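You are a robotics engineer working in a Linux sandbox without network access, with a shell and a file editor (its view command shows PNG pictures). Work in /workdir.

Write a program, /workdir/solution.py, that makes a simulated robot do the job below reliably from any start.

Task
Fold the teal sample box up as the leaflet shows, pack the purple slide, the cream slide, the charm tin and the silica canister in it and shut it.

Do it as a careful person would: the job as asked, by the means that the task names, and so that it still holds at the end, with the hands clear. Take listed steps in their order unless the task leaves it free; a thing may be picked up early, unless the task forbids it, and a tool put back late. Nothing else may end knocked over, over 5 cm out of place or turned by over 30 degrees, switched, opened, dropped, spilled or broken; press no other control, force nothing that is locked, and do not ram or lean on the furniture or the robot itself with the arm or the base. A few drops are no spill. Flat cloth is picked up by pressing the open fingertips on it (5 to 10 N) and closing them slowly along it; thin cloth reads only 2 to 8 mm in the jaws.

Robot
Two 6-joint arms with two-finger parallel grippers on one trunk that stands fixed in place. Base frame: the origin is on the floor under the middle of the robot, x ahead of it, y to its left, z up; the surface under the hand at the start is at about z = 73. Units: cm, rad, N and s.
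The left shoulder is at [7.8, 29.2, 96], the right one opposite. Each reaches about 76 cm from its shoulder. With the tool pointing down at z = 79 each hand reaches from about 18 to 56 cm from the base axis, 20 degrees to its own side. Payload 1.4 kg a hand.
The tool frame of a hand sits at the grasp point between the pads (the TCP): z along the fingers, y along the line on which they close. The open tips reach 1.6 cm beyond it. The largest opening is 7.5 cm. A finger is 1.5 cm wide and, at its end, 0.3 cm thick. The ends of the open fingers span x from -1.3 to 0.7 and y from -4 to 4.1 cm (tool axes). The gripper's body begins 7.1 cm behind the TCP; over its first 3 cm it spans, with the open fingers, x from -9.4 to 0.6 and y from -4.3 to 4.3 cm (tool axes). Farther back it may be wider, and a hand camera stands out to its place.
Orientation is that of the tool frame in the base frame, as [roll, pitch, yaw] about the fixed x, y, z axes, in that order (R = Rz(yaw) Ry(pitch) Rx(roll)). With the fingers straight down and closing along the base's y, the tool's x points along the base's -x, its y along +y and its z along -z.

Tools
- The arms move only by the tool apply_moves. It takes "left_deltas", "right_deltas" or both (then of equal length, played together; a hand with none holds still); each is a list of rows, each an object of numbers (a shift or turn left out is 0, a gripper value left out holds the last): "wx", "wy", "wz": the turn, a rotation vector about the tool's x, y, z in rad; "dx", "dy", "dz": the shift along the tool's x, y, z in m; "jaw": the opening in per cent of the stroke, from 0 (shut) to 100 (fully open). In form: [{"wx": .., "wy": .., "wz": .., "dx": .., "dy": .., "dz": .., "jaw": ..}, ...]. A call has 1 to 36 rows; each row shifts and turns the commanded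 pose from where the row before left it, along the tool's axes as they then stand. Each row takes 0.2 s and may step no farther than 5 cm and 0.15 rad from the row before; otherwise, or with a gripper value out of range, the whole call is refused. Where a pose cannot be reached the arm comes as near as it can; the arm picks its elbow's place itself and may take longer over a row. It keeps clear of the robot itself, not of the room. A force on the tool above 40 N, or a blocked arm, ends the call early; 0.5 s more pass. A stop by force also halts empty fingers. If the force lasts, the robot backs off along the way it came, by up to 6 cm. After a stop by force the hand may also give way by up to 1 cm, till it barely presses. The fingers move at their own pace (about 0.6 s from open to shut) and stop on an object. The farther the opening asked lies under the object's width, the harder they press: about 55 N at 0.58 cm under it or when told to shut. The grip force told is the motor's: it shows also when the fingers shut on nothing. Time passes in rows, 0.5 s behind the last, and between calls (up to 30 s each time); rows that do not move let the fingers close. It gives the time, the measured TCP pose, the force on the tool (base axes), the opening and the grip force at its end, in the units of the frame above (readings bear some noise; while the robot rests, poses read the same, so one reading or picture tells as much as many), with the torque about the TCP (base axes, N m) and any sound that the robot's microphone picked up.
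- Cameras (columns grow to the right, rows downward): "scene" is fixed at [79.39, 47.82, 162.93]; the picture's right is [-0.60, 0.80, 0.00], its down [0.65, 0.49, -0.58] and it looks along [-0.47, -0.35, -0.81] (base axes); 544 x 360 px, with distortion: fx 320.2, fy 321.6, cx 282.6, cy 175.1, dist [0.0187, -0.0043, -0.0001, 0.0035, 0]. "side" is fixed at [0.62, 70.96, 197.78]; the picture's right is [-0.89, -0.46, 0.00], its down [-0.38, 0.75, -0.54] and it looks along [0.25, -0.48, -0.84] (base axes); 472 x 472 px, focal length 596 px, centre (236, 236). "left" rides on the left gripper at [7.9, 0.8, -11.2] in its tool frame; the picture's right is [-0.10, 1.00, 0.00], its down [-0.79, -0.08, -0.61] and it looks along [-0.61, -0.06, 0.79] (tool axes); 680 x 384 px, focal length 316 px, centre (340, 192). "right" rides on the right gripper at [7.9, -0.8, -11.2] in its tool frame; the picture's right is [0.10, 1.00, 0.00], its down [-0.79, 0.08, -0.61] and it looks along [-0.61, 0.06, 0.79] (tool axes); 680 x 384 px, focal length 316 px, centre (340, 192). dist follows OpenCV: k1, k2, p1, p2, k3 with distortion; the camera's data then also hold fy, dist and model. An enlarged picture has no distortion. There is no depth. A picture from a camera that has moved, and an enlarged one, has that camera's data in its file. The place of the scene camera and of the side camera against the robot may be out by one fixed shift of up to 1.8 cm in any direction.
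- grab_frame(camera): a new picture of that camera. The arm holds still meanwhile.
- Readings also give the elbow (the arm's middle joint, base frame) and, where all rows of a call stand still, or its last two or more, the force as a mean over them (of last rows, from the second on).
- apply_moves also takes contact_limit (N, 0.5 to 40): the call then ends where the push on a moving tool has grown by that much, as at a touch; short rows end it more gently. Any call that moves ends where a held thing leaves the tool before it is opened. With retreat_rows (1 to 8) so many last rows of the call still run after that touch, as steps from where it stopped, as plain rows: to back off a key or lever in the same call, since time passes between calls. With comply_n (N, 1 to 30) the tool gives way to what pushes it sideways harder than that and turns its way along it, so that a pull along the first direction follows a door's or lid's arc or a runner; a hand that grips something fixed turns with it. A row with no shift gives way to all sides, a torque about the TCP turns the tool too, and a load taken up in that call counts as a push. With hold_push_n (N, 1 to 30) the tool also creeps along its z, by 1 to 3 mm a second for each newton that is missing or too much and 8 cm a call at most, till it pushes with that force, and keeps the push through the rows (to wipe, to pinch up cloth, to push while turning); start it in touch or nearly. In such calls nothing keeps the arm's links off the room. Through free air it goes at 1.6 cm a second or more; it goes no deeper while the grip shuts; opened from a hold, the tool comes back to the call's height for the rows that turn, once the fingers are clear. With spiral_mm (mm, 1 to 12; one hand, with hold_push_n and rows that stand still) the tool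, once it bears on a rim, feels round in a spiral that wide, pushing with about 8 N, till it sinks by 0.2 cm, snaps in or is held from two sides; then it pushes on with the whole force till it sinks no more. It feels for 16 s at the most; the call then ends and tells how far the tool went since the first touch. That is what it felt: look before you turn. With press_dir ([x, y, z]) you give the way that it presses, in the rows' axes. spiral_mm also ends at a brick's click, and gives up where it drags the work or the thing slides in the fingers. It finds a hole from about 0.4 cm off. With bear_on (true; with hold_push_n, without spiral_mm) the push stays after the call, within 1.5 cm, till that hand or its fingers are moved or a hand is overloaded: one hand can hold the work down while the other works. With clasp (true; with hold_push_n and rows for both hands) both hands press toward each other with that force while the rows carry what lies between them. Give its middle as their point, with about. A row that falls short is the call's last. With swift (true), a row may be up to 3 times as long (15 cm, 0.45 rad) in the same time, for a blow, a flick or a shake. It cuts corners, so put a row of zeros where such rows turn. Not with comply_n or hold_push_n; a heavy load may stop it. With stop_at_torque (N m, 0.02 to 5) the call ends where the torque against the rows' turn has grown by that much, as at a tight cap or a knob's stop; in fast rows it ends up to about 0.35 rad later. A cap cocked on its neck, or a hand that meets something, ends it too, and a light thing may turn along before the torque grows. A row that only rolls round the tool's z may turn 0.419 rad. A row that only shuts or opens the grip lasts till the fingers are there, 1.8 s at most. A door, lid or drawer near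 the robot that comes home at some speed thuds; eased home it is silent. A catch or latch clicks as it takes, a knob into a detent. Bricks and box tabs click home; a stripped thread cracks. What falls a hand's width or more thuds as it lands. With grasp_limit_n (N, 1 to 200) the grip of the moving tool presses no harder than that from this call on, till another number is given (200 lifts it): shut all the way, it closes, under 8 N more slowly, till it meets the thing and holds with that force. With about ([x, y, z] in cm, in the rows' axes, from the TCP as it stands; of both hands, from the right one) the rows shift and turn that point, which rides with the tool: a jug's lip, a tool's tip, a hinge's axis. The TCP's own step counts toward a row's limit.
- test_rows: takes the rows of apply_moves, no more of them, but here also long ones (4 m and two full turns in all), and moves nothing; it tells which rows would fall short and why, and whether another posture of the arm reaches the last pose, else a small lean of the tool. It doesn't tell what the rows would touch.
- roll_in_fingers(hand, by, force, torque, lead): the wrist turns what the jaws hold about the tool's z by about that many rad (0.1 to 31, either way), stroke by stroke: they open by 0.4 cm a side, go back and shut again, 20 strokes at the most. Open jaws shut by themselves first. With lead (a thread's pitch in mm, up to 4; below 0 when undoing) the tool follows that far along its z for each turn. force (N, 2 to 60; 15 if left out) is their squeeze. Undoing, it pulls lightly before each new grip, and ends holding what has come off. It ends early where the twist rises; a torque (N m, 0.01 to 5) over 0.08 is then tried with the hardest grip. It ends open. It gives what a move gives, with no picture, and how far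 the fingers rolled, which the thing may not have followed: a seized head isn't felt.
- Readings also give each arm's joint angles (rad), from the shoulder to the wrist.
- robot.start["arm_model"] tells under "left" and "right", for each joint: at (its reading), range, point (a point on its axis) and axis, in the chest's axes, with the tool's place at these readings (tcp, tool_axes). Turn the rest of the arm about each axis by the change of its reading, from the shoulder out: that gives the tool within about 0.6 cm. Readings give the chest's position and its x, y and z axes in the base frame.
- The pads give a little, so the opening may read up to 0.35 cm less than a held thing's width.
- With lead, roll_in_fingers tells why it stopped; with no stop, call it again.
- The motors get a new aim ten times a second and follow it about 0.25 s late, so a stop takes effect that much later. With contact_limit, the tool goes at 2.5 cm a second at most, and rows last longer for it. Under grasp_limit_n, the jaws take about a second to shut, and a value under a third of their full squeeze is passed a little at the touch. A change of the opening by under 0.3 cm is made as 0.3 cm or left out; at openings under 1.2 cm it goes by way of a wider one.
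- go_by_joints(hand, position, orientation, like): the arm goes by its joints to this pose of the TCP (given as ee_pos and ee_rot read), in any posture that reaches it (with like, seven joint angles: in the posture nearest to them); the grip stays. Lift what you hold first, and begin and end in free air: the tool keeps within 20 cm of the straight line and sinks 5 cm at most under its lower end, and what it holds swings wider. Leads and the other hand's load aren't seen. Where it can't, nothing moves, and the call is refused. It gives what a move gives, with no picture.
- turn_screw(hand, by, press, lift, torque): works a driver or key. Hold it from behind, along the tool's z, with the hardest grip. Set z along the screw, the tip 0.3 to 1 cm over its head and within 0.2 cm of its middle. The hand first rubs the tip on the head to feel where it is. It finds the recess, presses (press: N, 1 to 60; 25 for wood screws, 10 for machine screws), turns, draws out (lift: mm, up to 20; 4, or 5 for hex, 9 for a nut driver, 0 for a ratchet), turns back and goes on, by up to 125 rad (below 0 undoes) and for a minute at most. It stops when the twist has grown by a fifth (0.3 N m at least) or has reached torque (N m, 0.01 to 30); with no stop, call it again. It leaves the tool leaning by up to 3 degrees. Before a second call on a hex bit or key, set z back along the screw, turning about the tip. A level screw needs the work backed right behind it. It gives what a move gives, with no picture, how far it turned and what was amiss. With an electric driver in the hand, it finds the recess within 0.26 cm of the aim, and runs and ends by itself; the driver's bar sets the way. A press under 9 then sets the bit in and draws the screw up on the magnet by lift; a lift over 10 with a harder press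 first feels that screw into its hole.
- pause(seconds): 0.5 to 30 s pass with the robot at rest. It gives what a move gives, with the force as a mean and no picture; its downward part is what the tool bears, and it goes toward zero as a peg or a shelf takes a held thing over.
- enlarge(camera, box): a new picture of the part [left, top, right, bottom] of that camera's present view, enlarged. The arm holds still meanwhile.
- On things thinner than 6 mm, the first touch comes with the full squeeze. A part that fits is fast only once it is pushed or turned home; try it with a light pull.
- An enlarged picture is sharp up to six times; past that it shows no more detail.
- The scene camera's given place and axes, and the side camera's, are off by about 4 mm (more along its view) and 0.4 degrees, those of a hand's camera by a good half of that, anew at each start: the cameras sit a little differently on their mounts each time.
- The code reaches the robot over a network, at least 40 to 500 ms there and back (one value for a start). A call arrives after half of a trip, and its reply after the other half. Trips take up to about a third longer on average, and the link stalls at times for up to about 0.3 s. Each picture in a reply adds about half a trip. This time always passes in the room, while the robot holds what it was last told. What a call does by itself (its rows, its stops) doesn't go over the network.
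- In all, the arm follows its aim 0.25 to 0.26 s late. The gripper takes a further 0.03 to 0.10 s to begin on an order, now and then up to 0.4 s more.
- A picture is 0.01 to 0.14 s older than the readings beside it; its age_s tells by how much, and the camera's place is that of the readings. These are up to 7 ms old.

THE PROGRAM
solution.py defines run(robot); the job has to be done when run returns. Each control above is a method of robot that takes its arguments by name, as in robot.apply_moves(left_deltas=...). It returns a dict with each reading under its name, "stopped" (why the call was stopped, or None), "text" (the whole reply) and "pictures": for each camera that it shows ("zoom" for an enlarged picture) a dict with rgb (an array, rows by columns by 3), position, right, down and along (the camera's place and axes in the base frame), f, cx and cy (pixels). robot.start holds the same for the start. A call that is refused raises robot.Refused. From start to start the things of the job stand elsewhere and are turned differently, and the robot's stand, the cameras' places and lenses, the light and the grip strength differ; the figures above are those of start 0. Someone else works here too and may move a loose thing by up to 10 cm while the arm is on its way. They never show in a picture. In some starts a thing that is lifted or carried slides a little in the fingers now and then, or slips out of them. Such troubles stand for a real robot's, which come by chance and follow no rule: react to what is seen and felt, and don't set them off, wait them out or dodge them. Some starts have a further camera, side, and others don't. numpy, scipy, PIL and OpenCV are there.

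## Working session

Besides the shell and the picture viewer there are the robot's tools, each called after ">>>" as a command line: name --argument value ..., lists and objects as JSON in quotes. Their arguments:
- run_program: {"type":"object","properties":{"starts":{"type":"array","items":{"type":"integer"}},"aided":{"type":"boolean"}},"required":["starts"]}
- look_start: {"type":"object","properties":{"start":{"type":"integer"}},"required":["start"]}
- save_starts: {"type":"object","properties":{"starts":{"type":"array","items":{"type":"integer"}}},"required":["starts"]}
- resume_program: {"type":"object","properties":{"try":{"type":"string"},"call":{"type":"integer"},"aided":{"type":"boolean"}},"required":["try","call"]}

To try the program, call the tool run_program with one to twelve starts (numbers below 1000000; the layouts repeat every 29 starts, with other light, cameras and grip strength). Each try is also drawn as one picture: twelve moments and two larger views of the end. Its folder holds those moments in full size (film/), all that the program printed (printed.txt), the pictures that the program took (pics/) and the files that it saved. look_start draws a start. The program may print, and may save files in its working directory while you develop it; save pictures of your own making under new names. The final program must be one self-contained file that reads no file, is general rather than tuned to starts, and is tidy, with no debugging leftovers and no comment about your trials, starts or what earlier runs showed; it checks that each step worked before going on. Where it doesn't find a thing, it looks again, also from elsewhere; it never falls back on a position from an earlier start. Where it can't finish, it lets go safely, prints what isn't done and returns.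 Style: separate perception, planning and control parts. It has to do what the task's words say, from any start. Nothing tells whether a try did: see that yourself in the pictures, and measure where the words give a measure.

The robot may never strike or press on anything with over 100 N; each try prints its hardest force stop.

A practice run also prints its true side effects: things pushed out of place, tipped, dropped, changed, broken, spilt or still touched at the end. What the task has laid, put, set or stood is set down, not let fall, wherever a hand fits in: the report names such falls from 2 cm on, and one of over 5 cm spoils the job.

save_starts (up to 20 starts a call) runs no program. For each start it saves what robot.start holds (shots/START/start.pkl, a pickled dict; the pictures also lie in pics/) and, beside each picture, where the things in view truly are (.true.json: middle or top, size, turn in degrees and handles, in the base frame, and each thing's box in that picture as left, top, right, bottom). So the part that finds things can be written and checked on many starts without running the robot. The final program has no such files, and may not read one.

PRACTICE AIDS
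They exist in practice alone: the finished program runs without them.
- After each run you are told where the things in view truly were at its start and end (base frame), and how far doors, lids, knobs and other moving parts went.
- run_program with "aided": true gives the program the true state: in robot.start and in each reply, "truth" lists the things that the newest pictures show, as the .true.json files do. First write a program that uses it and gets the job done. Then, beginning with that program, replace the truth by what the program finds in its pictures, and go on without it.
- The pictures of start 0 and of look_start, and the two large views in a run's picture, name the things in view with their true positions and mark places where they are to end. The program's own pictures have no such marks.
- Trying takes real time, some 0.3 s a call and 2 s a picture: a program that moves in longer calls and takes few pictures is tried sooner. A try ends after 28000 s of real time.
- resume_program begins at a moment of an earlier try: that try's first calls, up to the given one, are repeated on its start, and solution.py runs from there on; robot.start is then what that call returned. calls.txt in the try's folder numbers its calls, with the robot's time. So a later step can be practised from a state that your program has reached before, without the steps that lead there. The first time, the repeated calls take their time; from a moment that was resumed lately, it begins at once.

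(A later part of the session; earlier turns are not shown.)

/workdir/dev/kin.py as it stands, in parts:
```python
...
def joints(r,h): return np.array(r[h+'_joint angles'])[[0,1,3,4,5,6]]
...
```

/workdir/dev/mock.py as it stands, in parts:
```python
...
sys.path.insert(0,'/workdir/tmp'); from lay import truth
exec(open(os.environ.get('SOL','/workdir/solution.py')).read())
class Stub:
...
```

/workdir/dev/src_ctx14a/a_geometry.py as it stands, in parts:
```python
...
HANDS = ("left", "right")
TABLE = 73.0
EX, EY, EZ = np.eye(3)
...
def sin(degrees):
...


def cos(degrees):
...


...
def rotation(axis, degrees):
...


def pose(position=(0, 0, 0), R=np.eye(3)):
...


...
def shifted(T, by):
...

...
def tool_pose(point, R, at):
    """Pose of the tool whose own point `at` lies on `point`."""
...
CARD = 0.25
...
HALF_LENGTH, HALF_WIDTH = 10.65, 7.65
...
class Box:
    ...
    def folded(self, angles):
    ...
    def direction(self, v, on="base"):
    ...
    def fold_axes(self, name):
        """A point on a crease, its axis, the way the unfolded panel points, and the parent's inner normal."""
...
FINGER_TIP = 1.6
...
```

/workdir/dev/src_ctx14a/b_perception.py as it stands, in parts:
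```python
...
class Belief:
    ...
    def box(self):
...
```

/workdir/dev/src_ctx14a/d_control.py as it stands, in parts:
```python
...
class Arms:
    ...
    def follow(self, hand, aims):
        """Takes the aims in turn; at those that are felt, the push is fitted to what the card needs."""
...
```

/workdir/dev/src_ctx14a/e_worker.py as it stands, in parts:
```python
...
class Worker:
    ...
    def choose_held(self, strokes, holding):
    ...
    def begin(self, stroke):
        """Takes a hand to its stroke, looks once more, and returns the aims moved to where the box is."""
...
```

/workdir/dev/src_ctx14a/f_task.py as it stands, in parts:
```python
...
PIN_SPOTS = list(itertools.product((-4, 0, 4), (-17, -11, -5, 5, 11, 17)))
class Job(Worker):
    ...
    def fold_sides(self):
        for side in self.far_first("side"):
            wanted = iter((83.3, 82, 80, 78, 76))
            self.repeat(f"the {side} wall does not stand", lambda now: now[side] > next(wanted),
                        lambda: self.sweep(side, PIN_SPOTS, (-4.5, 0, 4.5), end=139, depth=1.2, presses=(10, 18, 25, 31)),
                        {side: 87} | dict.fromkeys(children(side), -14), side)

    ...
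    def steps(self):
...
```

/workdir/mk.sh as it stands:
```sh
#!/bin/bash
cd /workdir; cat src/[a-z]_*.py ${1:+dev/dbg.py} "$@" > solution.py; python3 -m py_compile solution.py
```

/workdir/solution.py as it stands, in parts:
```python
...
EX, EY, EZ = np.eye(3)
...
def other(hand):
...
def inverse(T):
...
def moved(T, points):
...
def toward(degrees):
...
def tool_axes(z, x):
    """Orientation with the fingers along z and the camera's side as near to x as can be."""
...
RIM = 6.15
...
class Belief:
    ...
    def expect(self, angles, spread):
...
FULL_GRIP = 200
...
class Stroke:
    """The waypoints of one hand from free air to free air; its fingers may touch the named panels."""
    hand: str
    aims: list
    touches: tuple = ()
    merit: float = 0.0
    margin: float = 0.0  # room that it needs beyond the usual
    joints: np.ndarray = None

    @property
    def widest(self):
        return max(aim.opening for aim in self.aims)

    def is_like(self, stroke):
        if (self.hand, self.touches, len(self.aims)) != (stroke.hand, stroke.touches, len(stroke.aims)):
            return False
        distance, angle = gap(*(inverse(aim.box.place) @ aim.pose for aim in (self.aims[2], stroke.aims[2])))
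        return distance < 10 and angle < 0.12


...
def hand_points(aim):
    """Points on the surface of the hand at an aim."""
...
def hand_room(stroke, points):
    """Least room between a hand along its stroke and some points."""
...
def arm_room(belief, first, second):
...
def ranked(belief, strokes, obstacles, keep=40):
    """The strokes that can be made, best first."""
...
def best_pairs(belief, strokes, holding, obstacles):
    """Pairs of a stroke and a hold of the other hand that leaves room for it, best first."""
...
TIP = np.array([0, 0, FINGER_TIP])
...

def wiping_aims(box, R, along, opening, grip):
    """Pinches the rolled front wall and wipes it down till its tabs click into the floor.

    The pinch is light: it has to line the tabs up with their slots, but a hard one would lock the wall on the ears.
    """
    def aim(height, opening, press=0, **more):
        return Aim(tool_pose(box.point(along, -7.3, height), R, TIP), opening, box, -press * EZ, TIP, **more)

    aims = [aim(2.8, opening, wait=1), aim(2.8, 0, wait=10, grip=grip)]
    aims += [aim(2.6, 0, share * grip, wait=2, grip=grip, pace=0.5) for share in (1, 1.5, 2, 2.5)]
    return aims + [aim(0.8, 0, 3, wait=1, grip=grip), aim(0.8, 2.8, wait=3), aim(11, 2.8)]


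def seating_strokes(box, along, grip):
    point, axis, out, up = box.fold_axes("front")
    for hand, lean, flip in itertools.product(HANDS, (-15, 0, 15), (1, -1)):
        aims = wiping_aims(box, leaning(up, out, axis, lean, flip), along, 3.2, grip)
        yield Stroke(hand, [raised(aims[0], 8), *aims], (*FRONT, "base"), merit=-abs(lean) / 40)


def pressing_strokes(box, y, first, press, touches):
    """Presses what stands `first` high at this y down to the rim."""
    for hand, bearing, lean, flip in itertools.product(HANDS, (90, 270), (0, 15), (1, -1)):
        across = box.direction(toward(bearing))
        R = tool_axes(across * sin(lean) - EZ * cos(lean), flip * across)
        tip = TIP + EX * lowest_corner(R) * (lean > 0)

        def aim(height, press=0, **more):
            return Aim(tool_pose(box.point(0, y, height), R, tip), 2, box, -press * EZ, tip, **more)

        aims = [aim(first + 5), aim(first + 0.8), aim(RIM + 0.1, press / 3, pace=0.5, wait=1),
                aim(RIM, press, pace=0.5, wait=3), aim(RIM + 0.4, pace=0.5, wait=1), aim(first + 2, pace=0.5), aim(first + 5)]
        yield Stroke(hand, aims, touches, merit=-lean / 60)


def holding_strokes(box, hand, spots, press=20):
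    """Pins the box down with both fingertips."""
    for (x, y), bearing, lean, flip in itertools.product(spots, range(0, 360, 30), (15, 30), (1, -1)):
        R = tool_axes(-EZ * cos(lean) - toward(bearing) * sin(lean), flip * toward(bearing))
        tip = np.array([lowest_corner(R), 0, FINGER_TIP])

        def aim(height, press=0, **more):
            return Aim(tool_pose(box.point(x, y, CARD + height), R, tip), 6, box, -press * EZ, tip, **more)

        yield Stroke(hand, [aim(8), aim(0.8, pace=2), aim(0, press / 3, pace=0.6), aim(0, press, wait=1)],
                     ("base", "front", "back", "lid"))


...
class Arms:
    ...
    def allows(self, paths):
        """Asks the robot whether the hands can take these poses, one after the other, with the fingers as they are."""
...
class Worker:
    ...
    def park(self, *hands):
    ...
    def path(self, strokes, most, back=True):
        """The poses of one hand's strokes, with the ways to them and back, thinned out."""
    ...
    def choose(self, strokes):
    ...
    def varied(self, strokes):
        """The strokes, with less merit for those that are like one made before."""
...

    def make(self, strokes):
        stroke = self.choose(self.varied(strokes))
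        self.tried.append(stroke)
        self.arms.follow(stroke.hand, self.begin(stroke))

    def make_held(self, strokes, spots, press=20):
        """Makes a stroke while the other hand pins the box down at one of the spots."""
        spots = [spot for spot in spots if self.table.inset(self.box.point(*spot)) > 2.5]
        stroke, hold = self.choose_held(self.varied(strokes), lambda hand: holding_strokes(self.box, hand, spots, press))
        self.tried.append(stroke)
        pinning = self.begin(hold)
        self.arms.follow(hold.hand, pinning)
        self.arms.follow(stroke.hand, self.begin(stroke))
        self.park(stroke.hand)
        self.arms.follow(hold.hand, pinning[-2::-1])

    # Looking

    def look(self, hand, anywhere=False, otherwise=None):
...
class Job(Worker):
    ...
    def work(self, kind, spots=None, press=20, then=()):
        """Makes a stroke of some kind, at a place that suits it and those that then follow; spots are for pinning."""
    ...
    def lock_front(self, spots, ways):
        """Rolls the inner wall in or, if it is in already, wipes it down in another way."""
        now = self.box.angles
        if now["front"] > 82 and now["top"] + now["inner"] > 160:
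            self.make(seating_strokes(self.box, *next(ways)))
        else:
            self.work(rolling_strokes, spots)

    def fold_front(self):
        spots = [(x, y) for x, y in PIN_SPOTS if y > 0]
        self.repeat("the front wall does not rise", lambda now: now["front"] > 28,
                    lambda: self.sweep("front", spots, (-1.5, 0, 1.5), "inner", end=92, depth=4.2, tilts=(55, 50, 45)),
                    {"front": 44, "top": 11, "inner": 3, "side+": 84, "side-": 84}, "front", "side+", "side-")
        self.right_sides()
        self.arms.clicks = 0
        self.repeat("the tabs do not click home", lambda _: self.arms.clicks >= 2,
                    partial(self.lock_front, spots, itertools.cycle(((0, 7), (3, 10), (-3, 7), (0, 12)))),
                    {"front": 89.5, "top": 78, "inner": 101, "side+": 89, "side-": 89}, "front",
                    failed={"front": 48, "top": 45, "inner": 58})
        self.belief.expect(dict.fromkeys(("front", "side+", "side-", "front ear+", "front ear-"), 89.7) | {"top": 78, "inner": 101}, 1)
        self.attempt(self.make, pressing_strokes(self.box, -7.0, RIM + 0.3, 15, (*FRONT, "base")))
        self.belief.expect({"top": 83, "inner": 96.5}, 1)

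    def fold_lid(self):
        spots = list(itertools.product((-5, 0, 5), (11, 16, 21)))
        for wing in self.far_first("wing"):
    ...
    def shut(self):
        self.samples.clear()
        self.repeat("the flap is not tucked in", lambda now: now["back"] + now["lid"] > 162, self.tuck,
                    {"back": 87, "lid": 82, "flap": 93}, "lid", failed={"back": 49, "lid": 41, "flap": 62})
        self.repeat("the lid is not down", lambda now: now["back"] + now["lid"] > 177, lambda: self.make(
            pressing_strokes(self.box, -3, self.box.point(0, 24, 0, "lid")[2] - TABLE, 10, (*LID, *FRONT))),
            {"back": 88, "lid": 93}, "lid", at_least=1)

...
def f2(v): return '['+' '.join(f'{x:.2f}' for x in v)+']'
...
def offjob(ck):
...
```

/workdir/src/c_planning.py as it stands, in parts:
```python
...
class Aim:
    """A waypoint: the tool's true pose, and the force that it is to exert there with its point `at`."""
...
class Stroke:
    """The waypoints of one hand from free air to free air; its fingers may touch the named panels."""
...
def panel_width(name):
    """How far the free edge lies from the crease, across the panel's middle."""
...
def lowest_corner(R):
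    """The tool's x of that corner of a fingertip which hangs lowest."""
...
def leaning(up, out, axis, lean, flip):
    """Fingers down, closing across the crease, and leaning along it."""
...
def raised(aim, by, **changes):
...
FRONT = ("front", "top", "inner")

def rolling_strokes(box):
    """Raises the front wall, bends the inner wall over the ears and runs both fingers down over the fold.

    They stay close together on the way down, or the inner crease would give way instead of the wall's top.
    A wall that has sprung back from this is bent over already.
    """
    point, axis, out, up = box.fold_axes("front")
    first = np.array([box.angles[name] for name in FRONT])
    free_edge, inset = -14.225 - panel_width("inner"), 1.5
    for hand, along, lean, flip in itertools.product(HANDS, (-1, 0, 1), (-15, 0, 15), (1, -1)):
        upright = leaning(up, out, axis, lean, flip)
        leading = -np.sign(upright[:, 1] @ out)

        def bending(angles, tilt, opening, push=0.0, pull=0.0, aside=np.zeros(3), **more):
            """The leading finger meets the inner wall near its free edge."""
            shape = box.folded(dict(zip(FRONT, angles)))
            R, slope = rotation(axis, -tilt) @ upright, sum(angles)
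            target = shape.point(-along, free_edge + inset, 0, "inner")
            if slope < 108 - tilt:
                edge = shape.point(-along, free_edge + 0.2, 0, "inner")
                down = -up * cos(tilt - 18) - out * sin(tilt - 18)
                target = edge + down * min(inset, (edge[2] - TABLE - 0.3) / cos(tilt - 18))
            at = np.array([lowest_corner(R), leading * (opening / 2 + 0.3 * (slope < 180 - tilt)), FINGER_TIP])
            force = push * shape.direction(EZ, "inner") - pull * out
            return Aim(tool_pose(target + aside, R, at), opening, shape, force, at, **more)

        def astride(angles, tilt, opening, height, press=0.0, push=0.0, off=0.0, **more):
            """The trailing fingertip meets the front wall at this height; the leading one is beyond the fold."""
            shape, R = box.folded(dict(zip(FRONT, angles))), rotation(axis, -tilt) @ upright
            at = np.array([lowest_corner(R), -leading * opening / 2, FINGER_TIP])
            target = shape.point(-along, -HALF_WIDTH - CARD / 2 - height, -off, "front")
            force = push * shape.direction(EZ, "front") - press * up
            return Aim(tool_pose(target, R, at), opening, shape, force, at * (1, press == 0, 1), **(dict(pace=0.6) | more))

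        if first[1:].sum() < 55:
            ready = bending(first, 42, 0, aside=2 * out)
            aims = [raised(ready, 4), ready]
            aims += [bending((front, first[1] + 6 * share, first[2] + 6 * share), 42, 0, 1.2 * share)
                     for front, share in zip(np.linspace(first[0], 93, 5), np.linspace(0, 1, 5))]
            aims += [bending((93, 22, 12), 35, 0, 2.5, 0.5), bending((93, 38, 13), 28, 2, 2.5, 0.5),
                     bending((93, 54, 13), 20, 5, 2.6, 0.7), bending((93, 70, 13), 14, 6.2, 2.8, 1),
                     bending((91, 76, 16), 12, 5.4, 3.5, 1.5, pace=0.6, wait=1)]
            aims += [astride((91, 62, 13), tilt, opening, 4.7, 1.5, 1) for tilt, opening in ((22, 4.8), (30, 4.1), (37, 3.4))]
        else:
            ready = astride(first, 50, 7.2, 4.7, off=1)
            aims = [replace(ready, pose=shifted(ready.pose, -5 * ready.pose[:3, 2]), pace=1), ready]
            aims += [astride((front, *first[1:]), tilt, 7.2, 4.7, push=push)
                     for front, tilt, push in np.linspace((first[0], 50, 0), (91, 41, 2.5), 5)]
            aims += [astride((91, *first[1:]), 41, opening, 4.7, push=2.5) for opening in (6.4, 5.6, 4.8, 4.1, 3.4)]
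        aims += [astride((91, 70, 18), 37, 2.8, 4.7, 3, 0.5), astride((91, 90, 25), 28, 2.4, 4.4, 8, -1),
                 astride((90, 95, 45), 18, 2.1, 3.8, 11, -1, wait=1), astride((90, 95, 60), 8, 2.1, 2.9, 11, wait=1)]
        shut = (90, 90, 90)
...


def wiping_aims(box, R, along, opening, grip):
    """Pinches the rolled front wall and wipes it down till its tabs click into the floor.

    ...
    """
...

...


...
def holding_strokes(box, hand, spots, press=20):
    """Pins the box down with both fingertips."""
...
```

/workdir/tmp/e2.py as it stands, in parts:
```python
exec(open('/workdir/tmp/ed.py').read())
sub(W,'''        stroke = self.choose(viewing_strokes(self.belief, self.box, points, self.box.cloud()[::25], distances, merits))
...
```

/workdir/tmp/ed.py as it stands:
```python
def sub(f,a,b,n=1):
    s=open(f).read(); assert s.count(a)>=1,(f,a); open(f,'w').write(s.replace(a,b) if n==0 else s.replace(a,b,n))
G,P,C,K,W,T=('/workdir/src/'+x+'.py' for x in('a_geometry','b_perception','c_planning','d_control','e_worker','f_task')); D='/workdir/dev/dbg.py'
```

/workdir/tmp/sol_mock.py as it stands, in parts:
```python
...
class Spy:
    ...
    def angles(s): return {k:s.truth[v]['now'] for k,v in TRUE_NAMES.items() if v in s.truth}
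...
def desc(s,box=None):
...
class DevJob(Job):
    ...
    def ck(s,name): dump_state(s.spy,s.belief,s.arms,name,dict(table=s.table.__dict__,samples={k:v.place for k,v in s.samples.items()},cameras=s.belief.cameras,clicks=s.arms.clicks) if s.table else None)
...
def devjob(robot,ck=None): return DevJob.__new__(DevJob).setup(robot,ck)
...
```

```bash
cd /workdir && cat > tmp/e1.py <<'EOF'
exec(open('tmp/ed.py').read())
a=open(C).read()
i=a.index('def rolling_strokes(box):'); j=a.index('def wiping_aims(')
a=a[:i]+'''def rolling_strokes(box):
    """Raises the front wall, rolls the inner wall over the ears and pinches both till the tabs are home.

    A wall that has sprung back from this is raised by the trailing finger alone.
    """
    point, axis, out, up = box.fold_axes("front")
    first = np.array([box.angles[name] for name in FRONT])
    free_edge, inset = -14.225 - panel_width("inner"), 1.5
    for hand, along, lean, flip in itertools.product(HANDS, (-1, 0, 1), (-15, 0, 15), (1, -1)):
        upright = leaning(up, out, axis, lean, flip)
        leading = -np.sign(upright[:, 1] @ out)

        def bending(angles, tilt, push=0.0, pull=0.0, opening=None, aside=np.zeros(3), **more):
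            """The leading finger meets the inner wall near its free edge; the other backs the front wall."""
            shape = box.folded(dict(zip(FRONT, angles)))
            R, slope = rotation(axis, -tilt) @ upright, sum(angles)
            target = shape.point(-along, free_edge + inset, 0, "inner")
            if slope < 108 - tilt:
                edge = shape.point(-along, free_edge + 0.2, 0, "inner")
                down = -up * cos(tilt - 18) - out * sin(tilt - 18)
                target = edge + down * min(inset, (edge[2] - TABLE - 0.3) / cos(tilt - 18))
            if opening is None:
                opening = (shape.point(0, -13, 0, "front") - target) @ out / cos(tilt)
            at = np.array([lowest_corner(R), leading * (opening / 2 + 0.3 * (slope < 180 - tilt)), FINGER_TIP])
            force = push * shape.direction(EZ, "inner") * (1 if slope < 185 else EZ) - pull * out
            return Aim(tool_pose(target + aside, R, at), opening, shape, force, at, **more)

        def astride(angles, tilt, opening, height, press=0.0, push=0.0, off=0.0, pace=0.6, **more):
            """The trailing fingertip meets the front wall at this height; the leading one is beyond the fold."""
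            shape, R = box.folded(dict(zip(FRONT, angles))), rotation(axis, -tilt) @ upright
            at = np.array([lowest_corner(R), -leading * opening / 2, FINGER_TIP])
            target = shape.point(-along, -HALF_WIDTH - CARD / 2 - height, -off, "front")
            force = push * shape.direction(EZ, "front") - press * up
            return Aim(tool_pose(target, R, at), opening, shape, force, at * (1, press == 0, 1), pace, **more)

        shut = (90, 90, 90)
        if first[1:].sum() < 55:
            ready = bending(first, 42, opening=0, aside=2 * out)
            aims = [raised(ready, 4), ready]
            aims += [bending((front, first[1] + 6 * share, first[2] + 6 * share), 42, 1.2 * share, opening=0)
                     for front, share in zip(np.linspace(first[0], 93, 5), np.linspace(0, 1, 5))]
            aims += [bending((93, 22, 12), 35, 2.5, 0.5, 0), bending((93, 38, 13), 28, 2.5, 0.5, 2),
                     bending((93, 54, 13), 20, 2.6, 0.7, 5), bending((93, 70, 13), 14, 2.8, 1, 6.2)]
            aims += [bending((91, 80, inner), tilt, 5, 1.5, pace=0.6, feel=True) for inner, tilt in ((18, 10), (30, 6), (45, 3))]
            aims += [astride(shut, 0, 3.9, 1.5, 7)]
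        else:
            ready = astride(first, 50, 7.2, 4.7, off=1)
            aims = [replace(ready, pose=shifted(ready.pose, -5 * ready.pose[:3, 2])), ready]
            aims += [astride((front, *first[1:]), tilt, 7.2, 4.7, push=push)
                     for front, tilt, push in np.linspace((first[0], 50, 0), (91, 41, 2.5), 5)]
            aims += [astride((91, *first[1:]), 41, opening, 4.7, push=2.5) for opening in np.linspace(6.4, 2.7, 6)]
            aims += [astride(shut, 30, 2.1, 4.6, 8), astride(shut, 18, 1.8, 4, 11, wait=1), astride(shut, 8, 1.8, 3, 11, wait=1),
                     astride(shut, 0, 2.6, 1.5, 9)]
        aims += [astride(shut, 0, 3.6, 0, 9, wait=1), astride(shut, 0, 3.6, 0.3, wait=1),
                 replace(astride(shut, 0, 0.9, 0.3, wait=8, grip=25, pace=1), opening=0), astride(shut, 0, 1.3, 0.3, wait=3)]
        yield Stroke(hand, aims + wiping_aims(aims[-1].box, upright, -along, 1.3, 7), (*FRONT, "base"),
                     merit=-abs(lean) / 100 - abs(along) / 30)


'''+a[j:]
open(C,'w').write(a)
sub(T,'iter((83.3, 82, 80, 78, 76))','iter((86.5, 86.5, 84, 80, 76))')
EOF
python3 tmp/e1.py && ls runs/106_start12/ck_* && cat > dev/t2.py <<'EOF'
def run(robot):
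    j=devjob(robot,'/workdir/runs/106_start12/ck_c413_3.pkl'); spots=[(x,y) for x,y in PIN_SPOTS if y>10]
    st,hold=j.choose_held(rolling_strokes(j.box),lambda hand: holding_strokes(j.box,hand,spots,20))
    print(desc(st,j.box),desc(hold,j.box))
    j.arms.follow(hold.hand,j.begin(hold))
    aims=j.begin(st)
    j.arms.follow(st.hand,aims[:2])
    steps(j,st,aims[2:-9],['front','top','inner','side+','front ear+','front ear-']); print(j.arms.clicks); j.ck('held')
EOF
./mk.sh dev/t2.py
```

```text
runs/106_start12/ck_c388_3.pkl
runs/106_start12/ck_c413_3.pkl
runs/106_start12/ck_c432_3.pkl
runs/106_start12/ck_c452_3.pkl
```

>>> resume_program --try "106_start12" --call 413 --aided true

```text
start 12: the program ran to its end; ended at 1226 s after 30 calls; force stops 0; side effects: sample box front is still touched; sample box inner is still touched; sample box back is still touched; picture: runs/108_start12/film.png
truly, at the start (base frame, cm): teal sample box middle [43.2, -16.0, 73.1], turned -164.0 degrees; purple slide middle [48.9, 25.5, 75.2], turned -54.0 degrees; teal sample box inside top [43.2, -16.1, 73.3], turned -164.0 degrees; cream slide middle [63.0, 19.7, 75.2], turned -8.0 degrees; charm tin middle [52.6, -52.9, 74.1], turned -174.0 degrees; silica canister middle [32.2, -40.3, 74.5], turned -109.0 degrees; teal sample box inner wall middle [38.5, 0.5, 73.1], turned to -0.0 degrees (shut 90.0, open 0.0); teal sample box wall top middle [39.3, -2.6, 73.1], turned to -0.0 degrees (shut 90.0, open 0.0); teal sample box front wall middle [40.2, -5.8, 73.1], turned to -0.0 degrees (shut 90.0, open 0.0); teal sample box right back ear middle [32.9, -29.6, 73.1], turned to 0.0 degrees (shut 90.0, open 0.0); teal sample box right side middle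 [30.1, -19.7, 73.1], turned to 0.0 degrees (shut 90.0, open 0.0); teal sample box right front ear middle [27.3, -9.8, 73.1], turned to -0.0 degrees (shut 90.0, open 0.0); teal sample box right lid wing middle [37.0, -39.7, 73.1], turned to 0.0 degrees (shut 90.0, open 0.0); teal sample box left front ear middle [53.4, -2.4, 73.1], turned to -0.0 degrees (shut 90.0, open 0.0); teal sample box back wall middle [46.1, -26.2, 73.1], turned to -0.0 degrees (shut 90.0, open 0.0); teal sample box lid middle [48.9, -35.9, 73.1], turned to -0.0 degrees (shut 90.0, open 0.0)
truly, at the end (base frame, cm): teal sample box middle [43.0, 6.7, 73.2], turned 179.0 degrees; purple slide middle [59.8, 39.0, 75.2], turned -92.0 degrees; teal sample box inside top [43.0, 6.6, 73.3], turned 179.0 degrees; cream slide middle [62.3, 29.3, 75.2], turned 57.0 degrees; charm tin middle [52.6, -52.9, 74.1], turned -174.0 degrees; silica canister middle [35.3, -51.4, 74.5], turned -109.0 degrees; teal sample box back wall middle [42.9, -3.9, 73.1], turned to 0.1 degrees (shut 90.0, open 0.0); teal sample box front wall middle [43.0, 14.4, 76.1], turned to 90.3 degrees (shut 90.0, open 0.0); teal sample box inner wall middle [43.0, 13.6, 76.5], turned to 119.2 degrees (shut 90.0, open 0.0); teal sample box wall top middle [43.0, 14.1, 79.3], turned to 56.6 degrees (shut 90.0, open 0.0); teal sample box right front ear middle [35.2, 14.1, 76.2], turned to 89.9 degrees (shut 90.0, open 0.0); teal sample box right back ear middle [35.1, -0.3, 76.2], turned to 93.3 degrees (shut 90.0, open 0.0); teal sample box left back ear middle [50.6, -0.5, 76.1], turned to 92.6 degrees (shut 90.0, open 0.0); teal sample box left front ear middle [50.8, 14.0, 76.1], turned to 89.9 degrees (shut 90.0, open 0.0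); teal sample box lid middle [42.8, -14.0, 73.1], turned to 0.0 degrees (shut 90.0, open 0.0); teal sample box right side middle [32.2, 6.8, 76.1], turned to 87.7 degrees (shut 90.0, open 0.0)
truly, parts that move: teal sample box inner wall turns from 90 (shut) to 0 (open) degrees: -0 at the start, -0 to 121.5 on the way, 119.2 at the end; teal sample box wall top turns from 90 (shut) to 0 (open) degrees: -0 at the start, -0 to 62.2 on the way, 56.6 at the end; teal sample box front wall turns from 90 (shut) to 0 (open) degrees: -0 at the start, -0 to 90.9 on the way, 90.3 at the end; teal sample box right back ear turns from 90 (shut) to 0 (open) degrees: 0 at the start, 0 to 93.6 on the way, 93.3 at the end; teal sample box right side turns from 90 (shut) to 0 (open) degrees: 0 at the start, 0 to 88 on the way, 87.7 at the end; teal sample box right front ear turns from 90 (shut) to 0 (open) degrees: -0 at the start, -0 to 97 on the way, 89.9 at the end; teal sample box right lid wing turns from 90 (shut) to 0 (open) degrees: 0 at the start, 0 to 0.3 on the way, 0.3 at the end; teal sample box left front ear turns from 90 (shut) to 0 (open) degrees: -0 at the start, -0 to 105.2 on the way, 89.9 at the end
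left m=-0.13 p=[0.5 -10.0 7.3] z=[-0.00 0.77 -0.64] x=[1.00 0.00 -0.00] right m=0.00 p=[0.1 10.9 1.9] z=[0.13 -0.22 -0.97] x=[0.49 -0.83 0.26]
0 47 48 61 | 52 35 69 85 88 90 [0.4 -0.0 -0.7] w7.2 G0 P0.0 g0.8
1 58 48 61 | 54 35 69 85 88 90 [-0.1 0.1 -0.4] w7.2 G0 P0.6 g0.7
2 69 48 61 | 65 35 69 85 88 90 [0.0 0.2 -0.3] w7.2 G1 P1.2 g0.8
3 80 48 61 | 78 35 69 85 88 90 [0.0 0.2 -0.3] w7.2 G1 P1.9 g1.0
4 91 48 61 | 89 35 69 85 90 90 [0.0 0.2 -0.3] w7.2 G1 P2.5 g1.1
5 91 48 61 | 90 35 69 85 92 92 [0.0 0.3 -0.1] w6.4 G1 P2.5 g0.9
6 91 48 61 | 89 35 69 85 92 94 [0.0 0.3 -0.0] w5.7 G1 P2.5 g0.8
7 91 48 61 | 90 35 69 85 92 94 [0.0 0.3 -0.1] w4.9 G0 P2.5 g0.9
8 91 48 61 | 90 35 69 85 93 95 [0.0 0.3 -0.0] w4.1 G0 P2.5 g0.8
9 91 48 61 | 91 35 69 85 93 96 [0.0 0.4 -0.0] w3.5 G0 P2.5 g0.7
10 91 48 61 | 90 35 69 85 93 95 [-0.0 0.3 0.0] w2.7 G1 P2.5 g0.7
11 90 90 90 | 89 46 92 85 91 94 [0.1 -0.0 -0.7] w2.0 G2 P8.0 g2.5
12 90 90 90 | 89 51 104 86 90 91 [1.0 -0.1 -0.5] w1.8 G3 P11.0 g3.0
13 90 90 90 | 90 55 115 87 90 90 [0.5 0.0 -1.7] w1.7 G1 P11.0 g1.6
14 90 90 90 | 90 53 114 88 90 90 [-0.1 -0.4 -1.6] w2.6 G1 P9.0 g1.1
15 90 90 90 | 90 53 114 88 90 90 [0.0 -1.1 -0.1] w3.6 G0 P9.0 g2.3
16 90 90 90 | 88 50 101 88 89 90 [-0.2 0.1 0.1] w3.6 G0 P0.0 g0.2
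17 90 90 90 | 90 58 122 88 90 90 [-0.1 0.2 -0.3] w0.9 G38 P0.0 g0.4
18 90 90 90 | 90 57 119 88 90 90 [-0.1 0.2 -0.3] w1.3 G2 P0.0 g0.3
0
```

```bash
cd /workdir && cat > tmp/e1.py <<'EOF'
exec(open('tmp/ed.py').read())
a=open(C).read()
i=a.index('def wiping_aims('); j=a.index('def holding_strokes(')
a=a[:i]+'''def wiping_aims(box, R, along, opening, grip):
    """Pinches the rolled front wall and wipes it down so that its tabs click into the floor; the pinch stays.

    It is light: it has to line the tabs up with their slots, but a hard one would lock the wall on the ears.
    """
    def aim(height, opening, press=0, **more):
        return Aim(tool_pose(box.point(along, -7.3, height), R, TIP), opening, box, -press * EZ, TIP, **more)

    aims = [aim(2.8, opening, wait=1), aim(2.8, 0, wait=10, grip=grip)]
    aims += [aim(2.6, 0, share * grip, wait=2, grip=grip, pace=0.5) for share in (1, 1.5, 2, 2.5)]
    return aims + [aim(0.8, 0, 3, wait=1, grip=grip)]


def seating_strokes(box, along, grip):
    point, axis, out, up = box.fold_axes("front")
    for hand, lean, flip in itertools.product(HANDS, (-15, 0, 15), (1, -1)):
        aims = wiping_aims(box, leaning(up, out, axis, lean, flip), along, 3.2, grip)
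        yield Stroke(hand, [raised(aims[0], 8), *aims], (*FRONT, "base"), merit=-abs(lean) / 40, holds_on=True)


def clamping_strokes(hand, pinch):
    """Leans a hand that pinches the front wall out of the other's way."""
    tip, out = moved(pinch.pose, TIP), pinch.box.direction(-EY)
    for lean in (-28, -20, -10, 0, 10, 20, 28):
        R = rotation(out, lean) @ tool_axes(-EZ, np.sign(pinch.pose[:3, 0] @ np.cross(out, EZ)) * np.cross(out, EZ))
        yield Stroke(hand, [pinch, replace(pinch, pose=tool_pose(tip, R, TIP))], (*FRONT, "base"))


def releasing_aims(pinch):
    free = replace(pinch, opening=2.8, push=np.zeros(3), wait=3, grip=FULL_GRIP)
    return [free, raised(free, 10, pace=1)]


def pressing_strokes(box, spots, first, press, touches, hands=HANDS):
    """Presses what stands `first` high at one of the spots down to the rim."""
    for hand, (x, y), bearing, lean, flip in itertools.product(hands, spots, (90, 270), (0, 15), (1, -1)):
        across = box.direction(toward(bearing))
        R = rotation(box.direction(EY), 1.5 * x) @ tool_axes(across * sin(lean) - EZ * cos(lean), flip * across)
        tip = TIP + EX * lowest_corner(R) * (lean > 0)

        def aim(height, press=0, **more):
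            return Aim(tool_pose(box.point(x, y, height), R, tip), 0 if x else 2, box, -press * EZ, tip, **more)

        aims = [aim(first + 5), aim(first + 0.8), aim(RIM + 0.1, press / 3, pace=0.5, wait=1),
                aim(RIM, press, pace=0.5, wait=3), aim(RIM + 0.4, pace=0.5, wait=1), aim(first + 2, pace=0.5), aim(first + 5)]
        yield Stroke(hand, aims, touches, merit=-lean / 60)


'''+a[j:]
open(C,'w').write(a)
sub(C,'''                     merit=-abs(lean) / 100 - abs(along) / 30)


def wiping_aims''','''                     merit=-abs(lean) / 100 - abs(along) / 30, holds_on=True)


def wiping_aims''')
sub(C,'''    margin: float = 0.0  # room that it needs beyond the usual
''','''    margin: float = 0.0  # room that it needs beyond the usual
    holds_on: bool = False  # whether it ends with the card in its fingers instead
''')
sub(W,'''    def make(self, strokes):
        stroke = self.choose(self.varied(strokes))
        self.tried.append(stroke)
        self.arms.follow(stroke.hand, self.begin(stroke))
''','''    def perform(self, stroke):
        """Makes a stroke where the box now is, and returns it as it was made."""
        self.tried.append(stroke)
        stroke = replace(stroke, aims=self.begin(stroke))
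        self.arms.follow(stroke.hand, stroke.aims)
        return stroke

    def make(self, strokes):
        return self.perform(self.choose(self.varied(strokes)))
''')
sub(W,'''        self.tried.append(stroke)
        pinning = self.begin(hold)
        self.arms.follow(hold.hand, pinning)
        self.arms.follow(stroke.hand, self.begin(stroke))
        self.park(stroke.hand)
        self.arms.follow(hold.hand, pinning[-2::-1])
''','''        pinning = self.begin(hold)
        self.arms.follow(hold.hand, pinning)
        stroke = self.perform(stroke)
        if not stroke.holds_on:
            self.park(stroke.hand)
        self.arms.follow(hold.hand, pinning[-2::-1])
        return stroke
''')
sub(T,'''        """Rolls the inner wall in or, if it is in already, wipes it down in another way."""
        now = self.box.angles
        if now["front"] > 82 and now["top"] + now["inner"] > 160:
            self.make(seating_strokes(self.box, *next(ways)))
        else:
            self.work(rolling_strokes, spots)
''','''        """Rolls the inner wall in or, if it is in already, wipes it down in another way."""
        now = self.box.angles
        if now["front"] > 82 and now["top"] + now["inner"] > 160:
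            stroke = self.make(seating_strokes(self.box, *next(ways)))
        else:
            stroke = self.work(rolling_strokes, spots)
        pinch = stroke.aims[-1]
        if self.arms.clicks < 2:
            pinch = self.press_home(stroke.hand, pinch)
        self.arms.follow(stroke.hand, releasing_aims(pinch))

    def press_home(self, hand, pinch):
        """While one hand pinches the rolled wall, the other presses on its top; returns the pinch as it then is."""
        self.belief.expect({"front": 90, "top": 68, "inner": 111, "side+": 89, "side-": 89, "front ear+": 90, "front ear-": 90}, 2)
        self.park(other(hand))
        presses = pressing_strokes(self.box, [(-8.5, -7.1), (8.5, -7.1)], RIM + 0.4, 26, (*FRONT, "base"), [other(hand)])
        for press, clamp in best_pairs(self.belief, presses, lambda _: clamping_strokes(hand, pinch), self.obstacles):
            if self.arms.allows({hand: [clamp.aims[-1].pose], press.hand: self.path([press], 28)}):
                self.arms.follow(hand, clamp.aims)
                self.perform(press)
                self.park(press.hand)
                return clamp.aims[-1]
        return pinch
''')
sub(T,'pressing_strokes(self.box, -7.0, RIM','pressing_strokes(self.box, [(0, -7.0)], RIM')
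sub(T,'pressing_strokes(self.box, -3, self','pressing_strokes(self.box, [(0, -3)], self')
EOF
python3 tmp/e1.py && cat > tmp/ph.py <<'EOF'
exec(open('/workdir/solution.py').read())
j=offjob('/workdir/runs/108_start12/ck_held.pkl')
j.belief.expect({"front": 90, "top": 68, "inner": 111, "side+": 89, "side-": 89, "front ear+": 90, "front ear-": 90}, 2)
for yaw,y in ((180,7),(0,-7)):
 for x in (36,39,42,45,48):
  box=j.box.at((x,y,yaw)); hand='left' if yaw else 'right'
  for st in ranked(j.belief,rolling_strokes(box.folded(dict(front=44,top=11,inner=7))),np.zeros((0,3)))[:2]:
    pinch=st.aims[-1]
    pr=pressing_strokes(box, [(-8.5, -7.1), (8.5, -7.1)], RIM + 0.4, 26, (*FRONT, "base"), [other(st.hand)])
    P=list(best_pairs(j.belief,pr,lambda _: clamping_strokes(st.hand,pinch),np.zeros((0,3))))
    print(yaw,x,st.hand,f2(pinch.pose[:3,0]),len(P),*([desc(P[0][0],box),'|',f2((inverse(box.place)@P[0][1].aims[-1].pose)[:3,2]),round(P[0][1].merit,2),round(arm_room(j.belief,P[0][0],replace(P[0][1],joints=P[0][1].joints[-1:])),1)] if P else []))
EOF
./mk.sh dev/t2.py && python3 tmp/ph.py
```

```text
180 36 left [-1.00 0.00 0.00] 0
180 36 left [-0.97 0.00 -0.26] 0
180 39 left [-1.00 0.00 0.00] 0
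180 39 left [-0.97 0.00 -0.26] 0
180 42 left [-1.00 0.00 0.00] 0
180 42 left [-0.97 0.00 -0.26] 0
180 45 left [-1.00 0.00 0.00] 0
180 45 left [-0.97 0.00 -0.26] 0
180 48 left [-1.00 0.00 0.00] 0
180 48 left [-0.97 0.00 -0.26] 0
0 36 right [-1.00 0.00 0.00] 0
0 36 right [-0.97 0.00 -0.26] 0
0 39 right [-1.00 0.00 0.00] 0
0 39 right [-0.97 0.00 -0.26] 0
0 42 right [-1.00 0.00 0.00] 0
0 42 right [-0.97 0.00 -0.26] 0
0 45 right [-1.00 0.00 0.00] 0
0 45 right [-0.97 0.00 -0.26] 0
0 48 right [-1.00 0.00 0.00] 0
0 48 right [-0.97 0.00 -0.26] 0
```

```bash
cd /workdir && cat > tmp/ph.py <<'EOF'
exec(open('/workdir/solution.py').read())
j=offjob('/workdir/runs/108_start12/ck_held.pkl')
j.belief.expect({"front": 90, "top": 68, "inner": 111, "side+": 89, "side-": 89, "front ear+": 90, "front ear-": 90}, 2)
E=np.zeros((0,3))
for yaw,y in ((180,7),):
 for x in (39,45):
  box=j.box.at((x,y,yaw)); hand='left' if yaw else 'right'
  for st in ranked(j.belief,rolling_strokes(box.folded(dict(front=44,top=11,inner=7))),E)[:1]:
    pinch=st.aims[-1]
    pr=ranked(j.belief,pressing_strokes(box, [(-8.5, -7.1), (8.5, -7.1)], RIM + 0.4, 26, (*FRONT, "base"), [other(st.hand)]),E)
    cl=ranked(j.belief,clamping_strokes(st.hand,pinch),E)
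    print(x,len(pr),len(cl))
    for c in cl:
      for p in pr:
        print('  ',f2((inverse(box.place)@c.aims[-1].pose)[:3,2]),desc(p,box),round(arm_room(j.belief,p,replace(c,joints=c.joints[-1:])),1),round(hand_room(p,hand_points(c.aims[-1])),1)) if abs(c.aims[-1].pose[0,2])>0.4 else 0
EOF
python3 tmp/ph.py
```

```text
39 1 5
   [-0.47 0.00 -0.88] right m=-0.31 p=[8.9 -7.2 7.9] z=[-0.21 -0.26 -0.94] x=[-0.06 0.97 -0.25] -9.4 -1.3
45 1 5
   [-0.47 0.00 -0.88] right m=-0.49 p=[8.9 -7.2 7.9] z=[-0.21 -0.26 -0.94] x=[-0.06 0.97 -0.25] -9.7 -1.3
```

```bash
cd /workdir && cat > tmp/ph.py <<'EOF'
exec(open('/workdir/solution.py').read())
j=offjob('/workdir/runs/108_start12/ck_held.pkl')
j.belief.expect({"front": 90, "top": 68, "inner": 111, "side+": 89, "side-": 89, "front ear+": 90, "front ear-": 90}, 2)
E=np.zeros((0,3))
def presses(box,hand):
    for x,bearing,lean,roll in itertools.product((-9,9),range(0,360,30),(10,20,30),range(0,360,30)):
        R=tool_axes(-EZ*cos(lean)-toward(bearing)*sin(lean),toward(roll)); tip=TIP+EX*lowest_corner(R)
        def aim(height, press=0, **more):
            return Aim(tool_pose(box.point(x,-7.1, height), R, tip), 0, box, -press * EZ, tip, **more)
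        yield Stroke(hand,[aim(RIM+4),aim(RIM+1),aim(RIM,24)],(*FRONT,'base'),merit=-lean/100)
def clamps(box,hand):
    point, axis, out, up = box.fold_axes("front")
    for al,lean,flip in itertools.product((-3,0,3),(-30,-20,0,20,30),(1,-1)):
        yield Stroke(hand,[Aim(tool_pose(box.point(al,-7.3,.8),leaning(up,out,axis,lean,flip),TIP),1,box)],(*FRONT,'base'))
for x in (39,45):
    box=j.box.at((x,7,180))
    pr=ranked(j.belief,presses(box,'right'),E,400); cl=ranked(j.belief,clamps(box,'left'),E)
    print(x,len(pr),len(cl)); out=[]
    for c in cl:
      for p in pr:
        a=arm_room(j.belief,p,c)
        if a>-2:
          h=hand_room(p,hand_points(c.aims[-1]))
          if h>1: out.append((min(a,4)+min(h,3)+3*p.merit,f"{desc(c,box)} | {desc(p,box)} {a:.1f} {h:.1f}"))
    print(len(out))
    for o in sorted(out,reverse=True)[:5]: print('  ',o[1])
    for o in [o for o in sorted(out,reverse=True) if 'p=[-0.' in o[1][:30] or 'p=[0.' in o[1][:30]][:3]: print('  mid',o[1])
EOF
python3 tmp/ph.py
```

```text
39 94 9
2
   left m=-0.02 p=[-3.0 -7.3 2.4] z=[0.00 0.00 -1.00] x=[1.00 0.00 0.00] | right m=-0.73 p=[9.8 -7.2 7.7] z=[-0.43 -0.25 -0.87] x=[-0.11 0.97 -0.22] 0.3 1.3
   left m=-0.02 p=[3.8 -7.3 2.2] z=[-0.50 -0.00 -0.87] x=[0.87 0.00 -0.50] | right m=-1.70 p=[-8.5 -6.9 7.8] z=[-0.25 -0.43 -0.87] x=[-0.12 0.90 -0.42] -1.4 1.3
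45 83 9
5
   left m=-0.02 p=[-3.0 -7.3 2.4] z=[0.00 0.00 -1.00] x=[1.00 0.00 0.00] | right m=-0.63 p=[9.4 -6.2 7.5] z=[-0.43 -0.25 -0.87] x=[-0.50 0.87 0.00] -0.4 1.6
   left m=-0.02 p=[-3.0 -7.3 2.4] z=[0.00 0.00 -1.00] x=[1.00 0.00 0.00] | right m=-1.30 p=[9.3 -6.4 7.7] z=[-0.43 -0.25 -0.87] x=[-0.78 0.58 0.22] 1.3 1.1
   left m=-0.02 p=[-3.0 -7.3 2.4] z=[0.00 0.00 -1.00] x=[1.00 0.00 0.00] | right m=-2.97 p=[9.2 -6.6 7.8] z=[-0.43 -0.25 -0.87] x=[-0.90 0.12 0.42] 3.2 1.3
   left m=-0.02 p=[-3.0 -7.3 2.4] z=[0.00 0.00 -1.00] x=[1.00 0.00 0.00] | right m=-2.82 p=[9.9 -6.7 7.5] z=[-0.25 -0.43 -0.87] x=[-0.87 0.50 -0.00] 2.6 1.2
   left m=-0.02 p=[-3.0 -7.3 2.4] z=[0.00 0.00 -1.00] x=[1.00 0.00 0.00] | right m=-3.07 p=[9.3 -7.1 7.8] z=[-0.50 0.00 -0.87] x=[-0.87 -0.00 0.50] -1.1 1.5
```

```bash
cd /workdir && cp -r src dev/src_ctx14b_presshome && cp dev/src_ctx14a/*.py src/ && cat > tmp/e1.py <<'EOF'
exec(open('tmp/ed.py').read())
a=open(C).read(); b=open('dev/src_ctx14b_presshome/c_planning.py').read()
cut=lambda s:(s.index('def rolling_strokes(box):'),s.index('def wiping_aims('))
i,j=cut(a); k,l=cut(b)
open(C,'w').write(a[:i]+b[k:l].replace(', holds_on=True','')+a[j:])
sub(T,'iter((83.3, 82, 80, 78, 76))','iter((86.5, 86.5, 84, 80, 76))')
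EOF
python3 tmp/e1.py && diff dev/src_ctx14a/f_task.py src/f_task.py; dev/go.sh
```

```text
101c101
<             wanted = iter((83.3, 82, 80, 78, 76))
---
>             wanted = iter((86.5, 86.5, 84, 80, 76))
```

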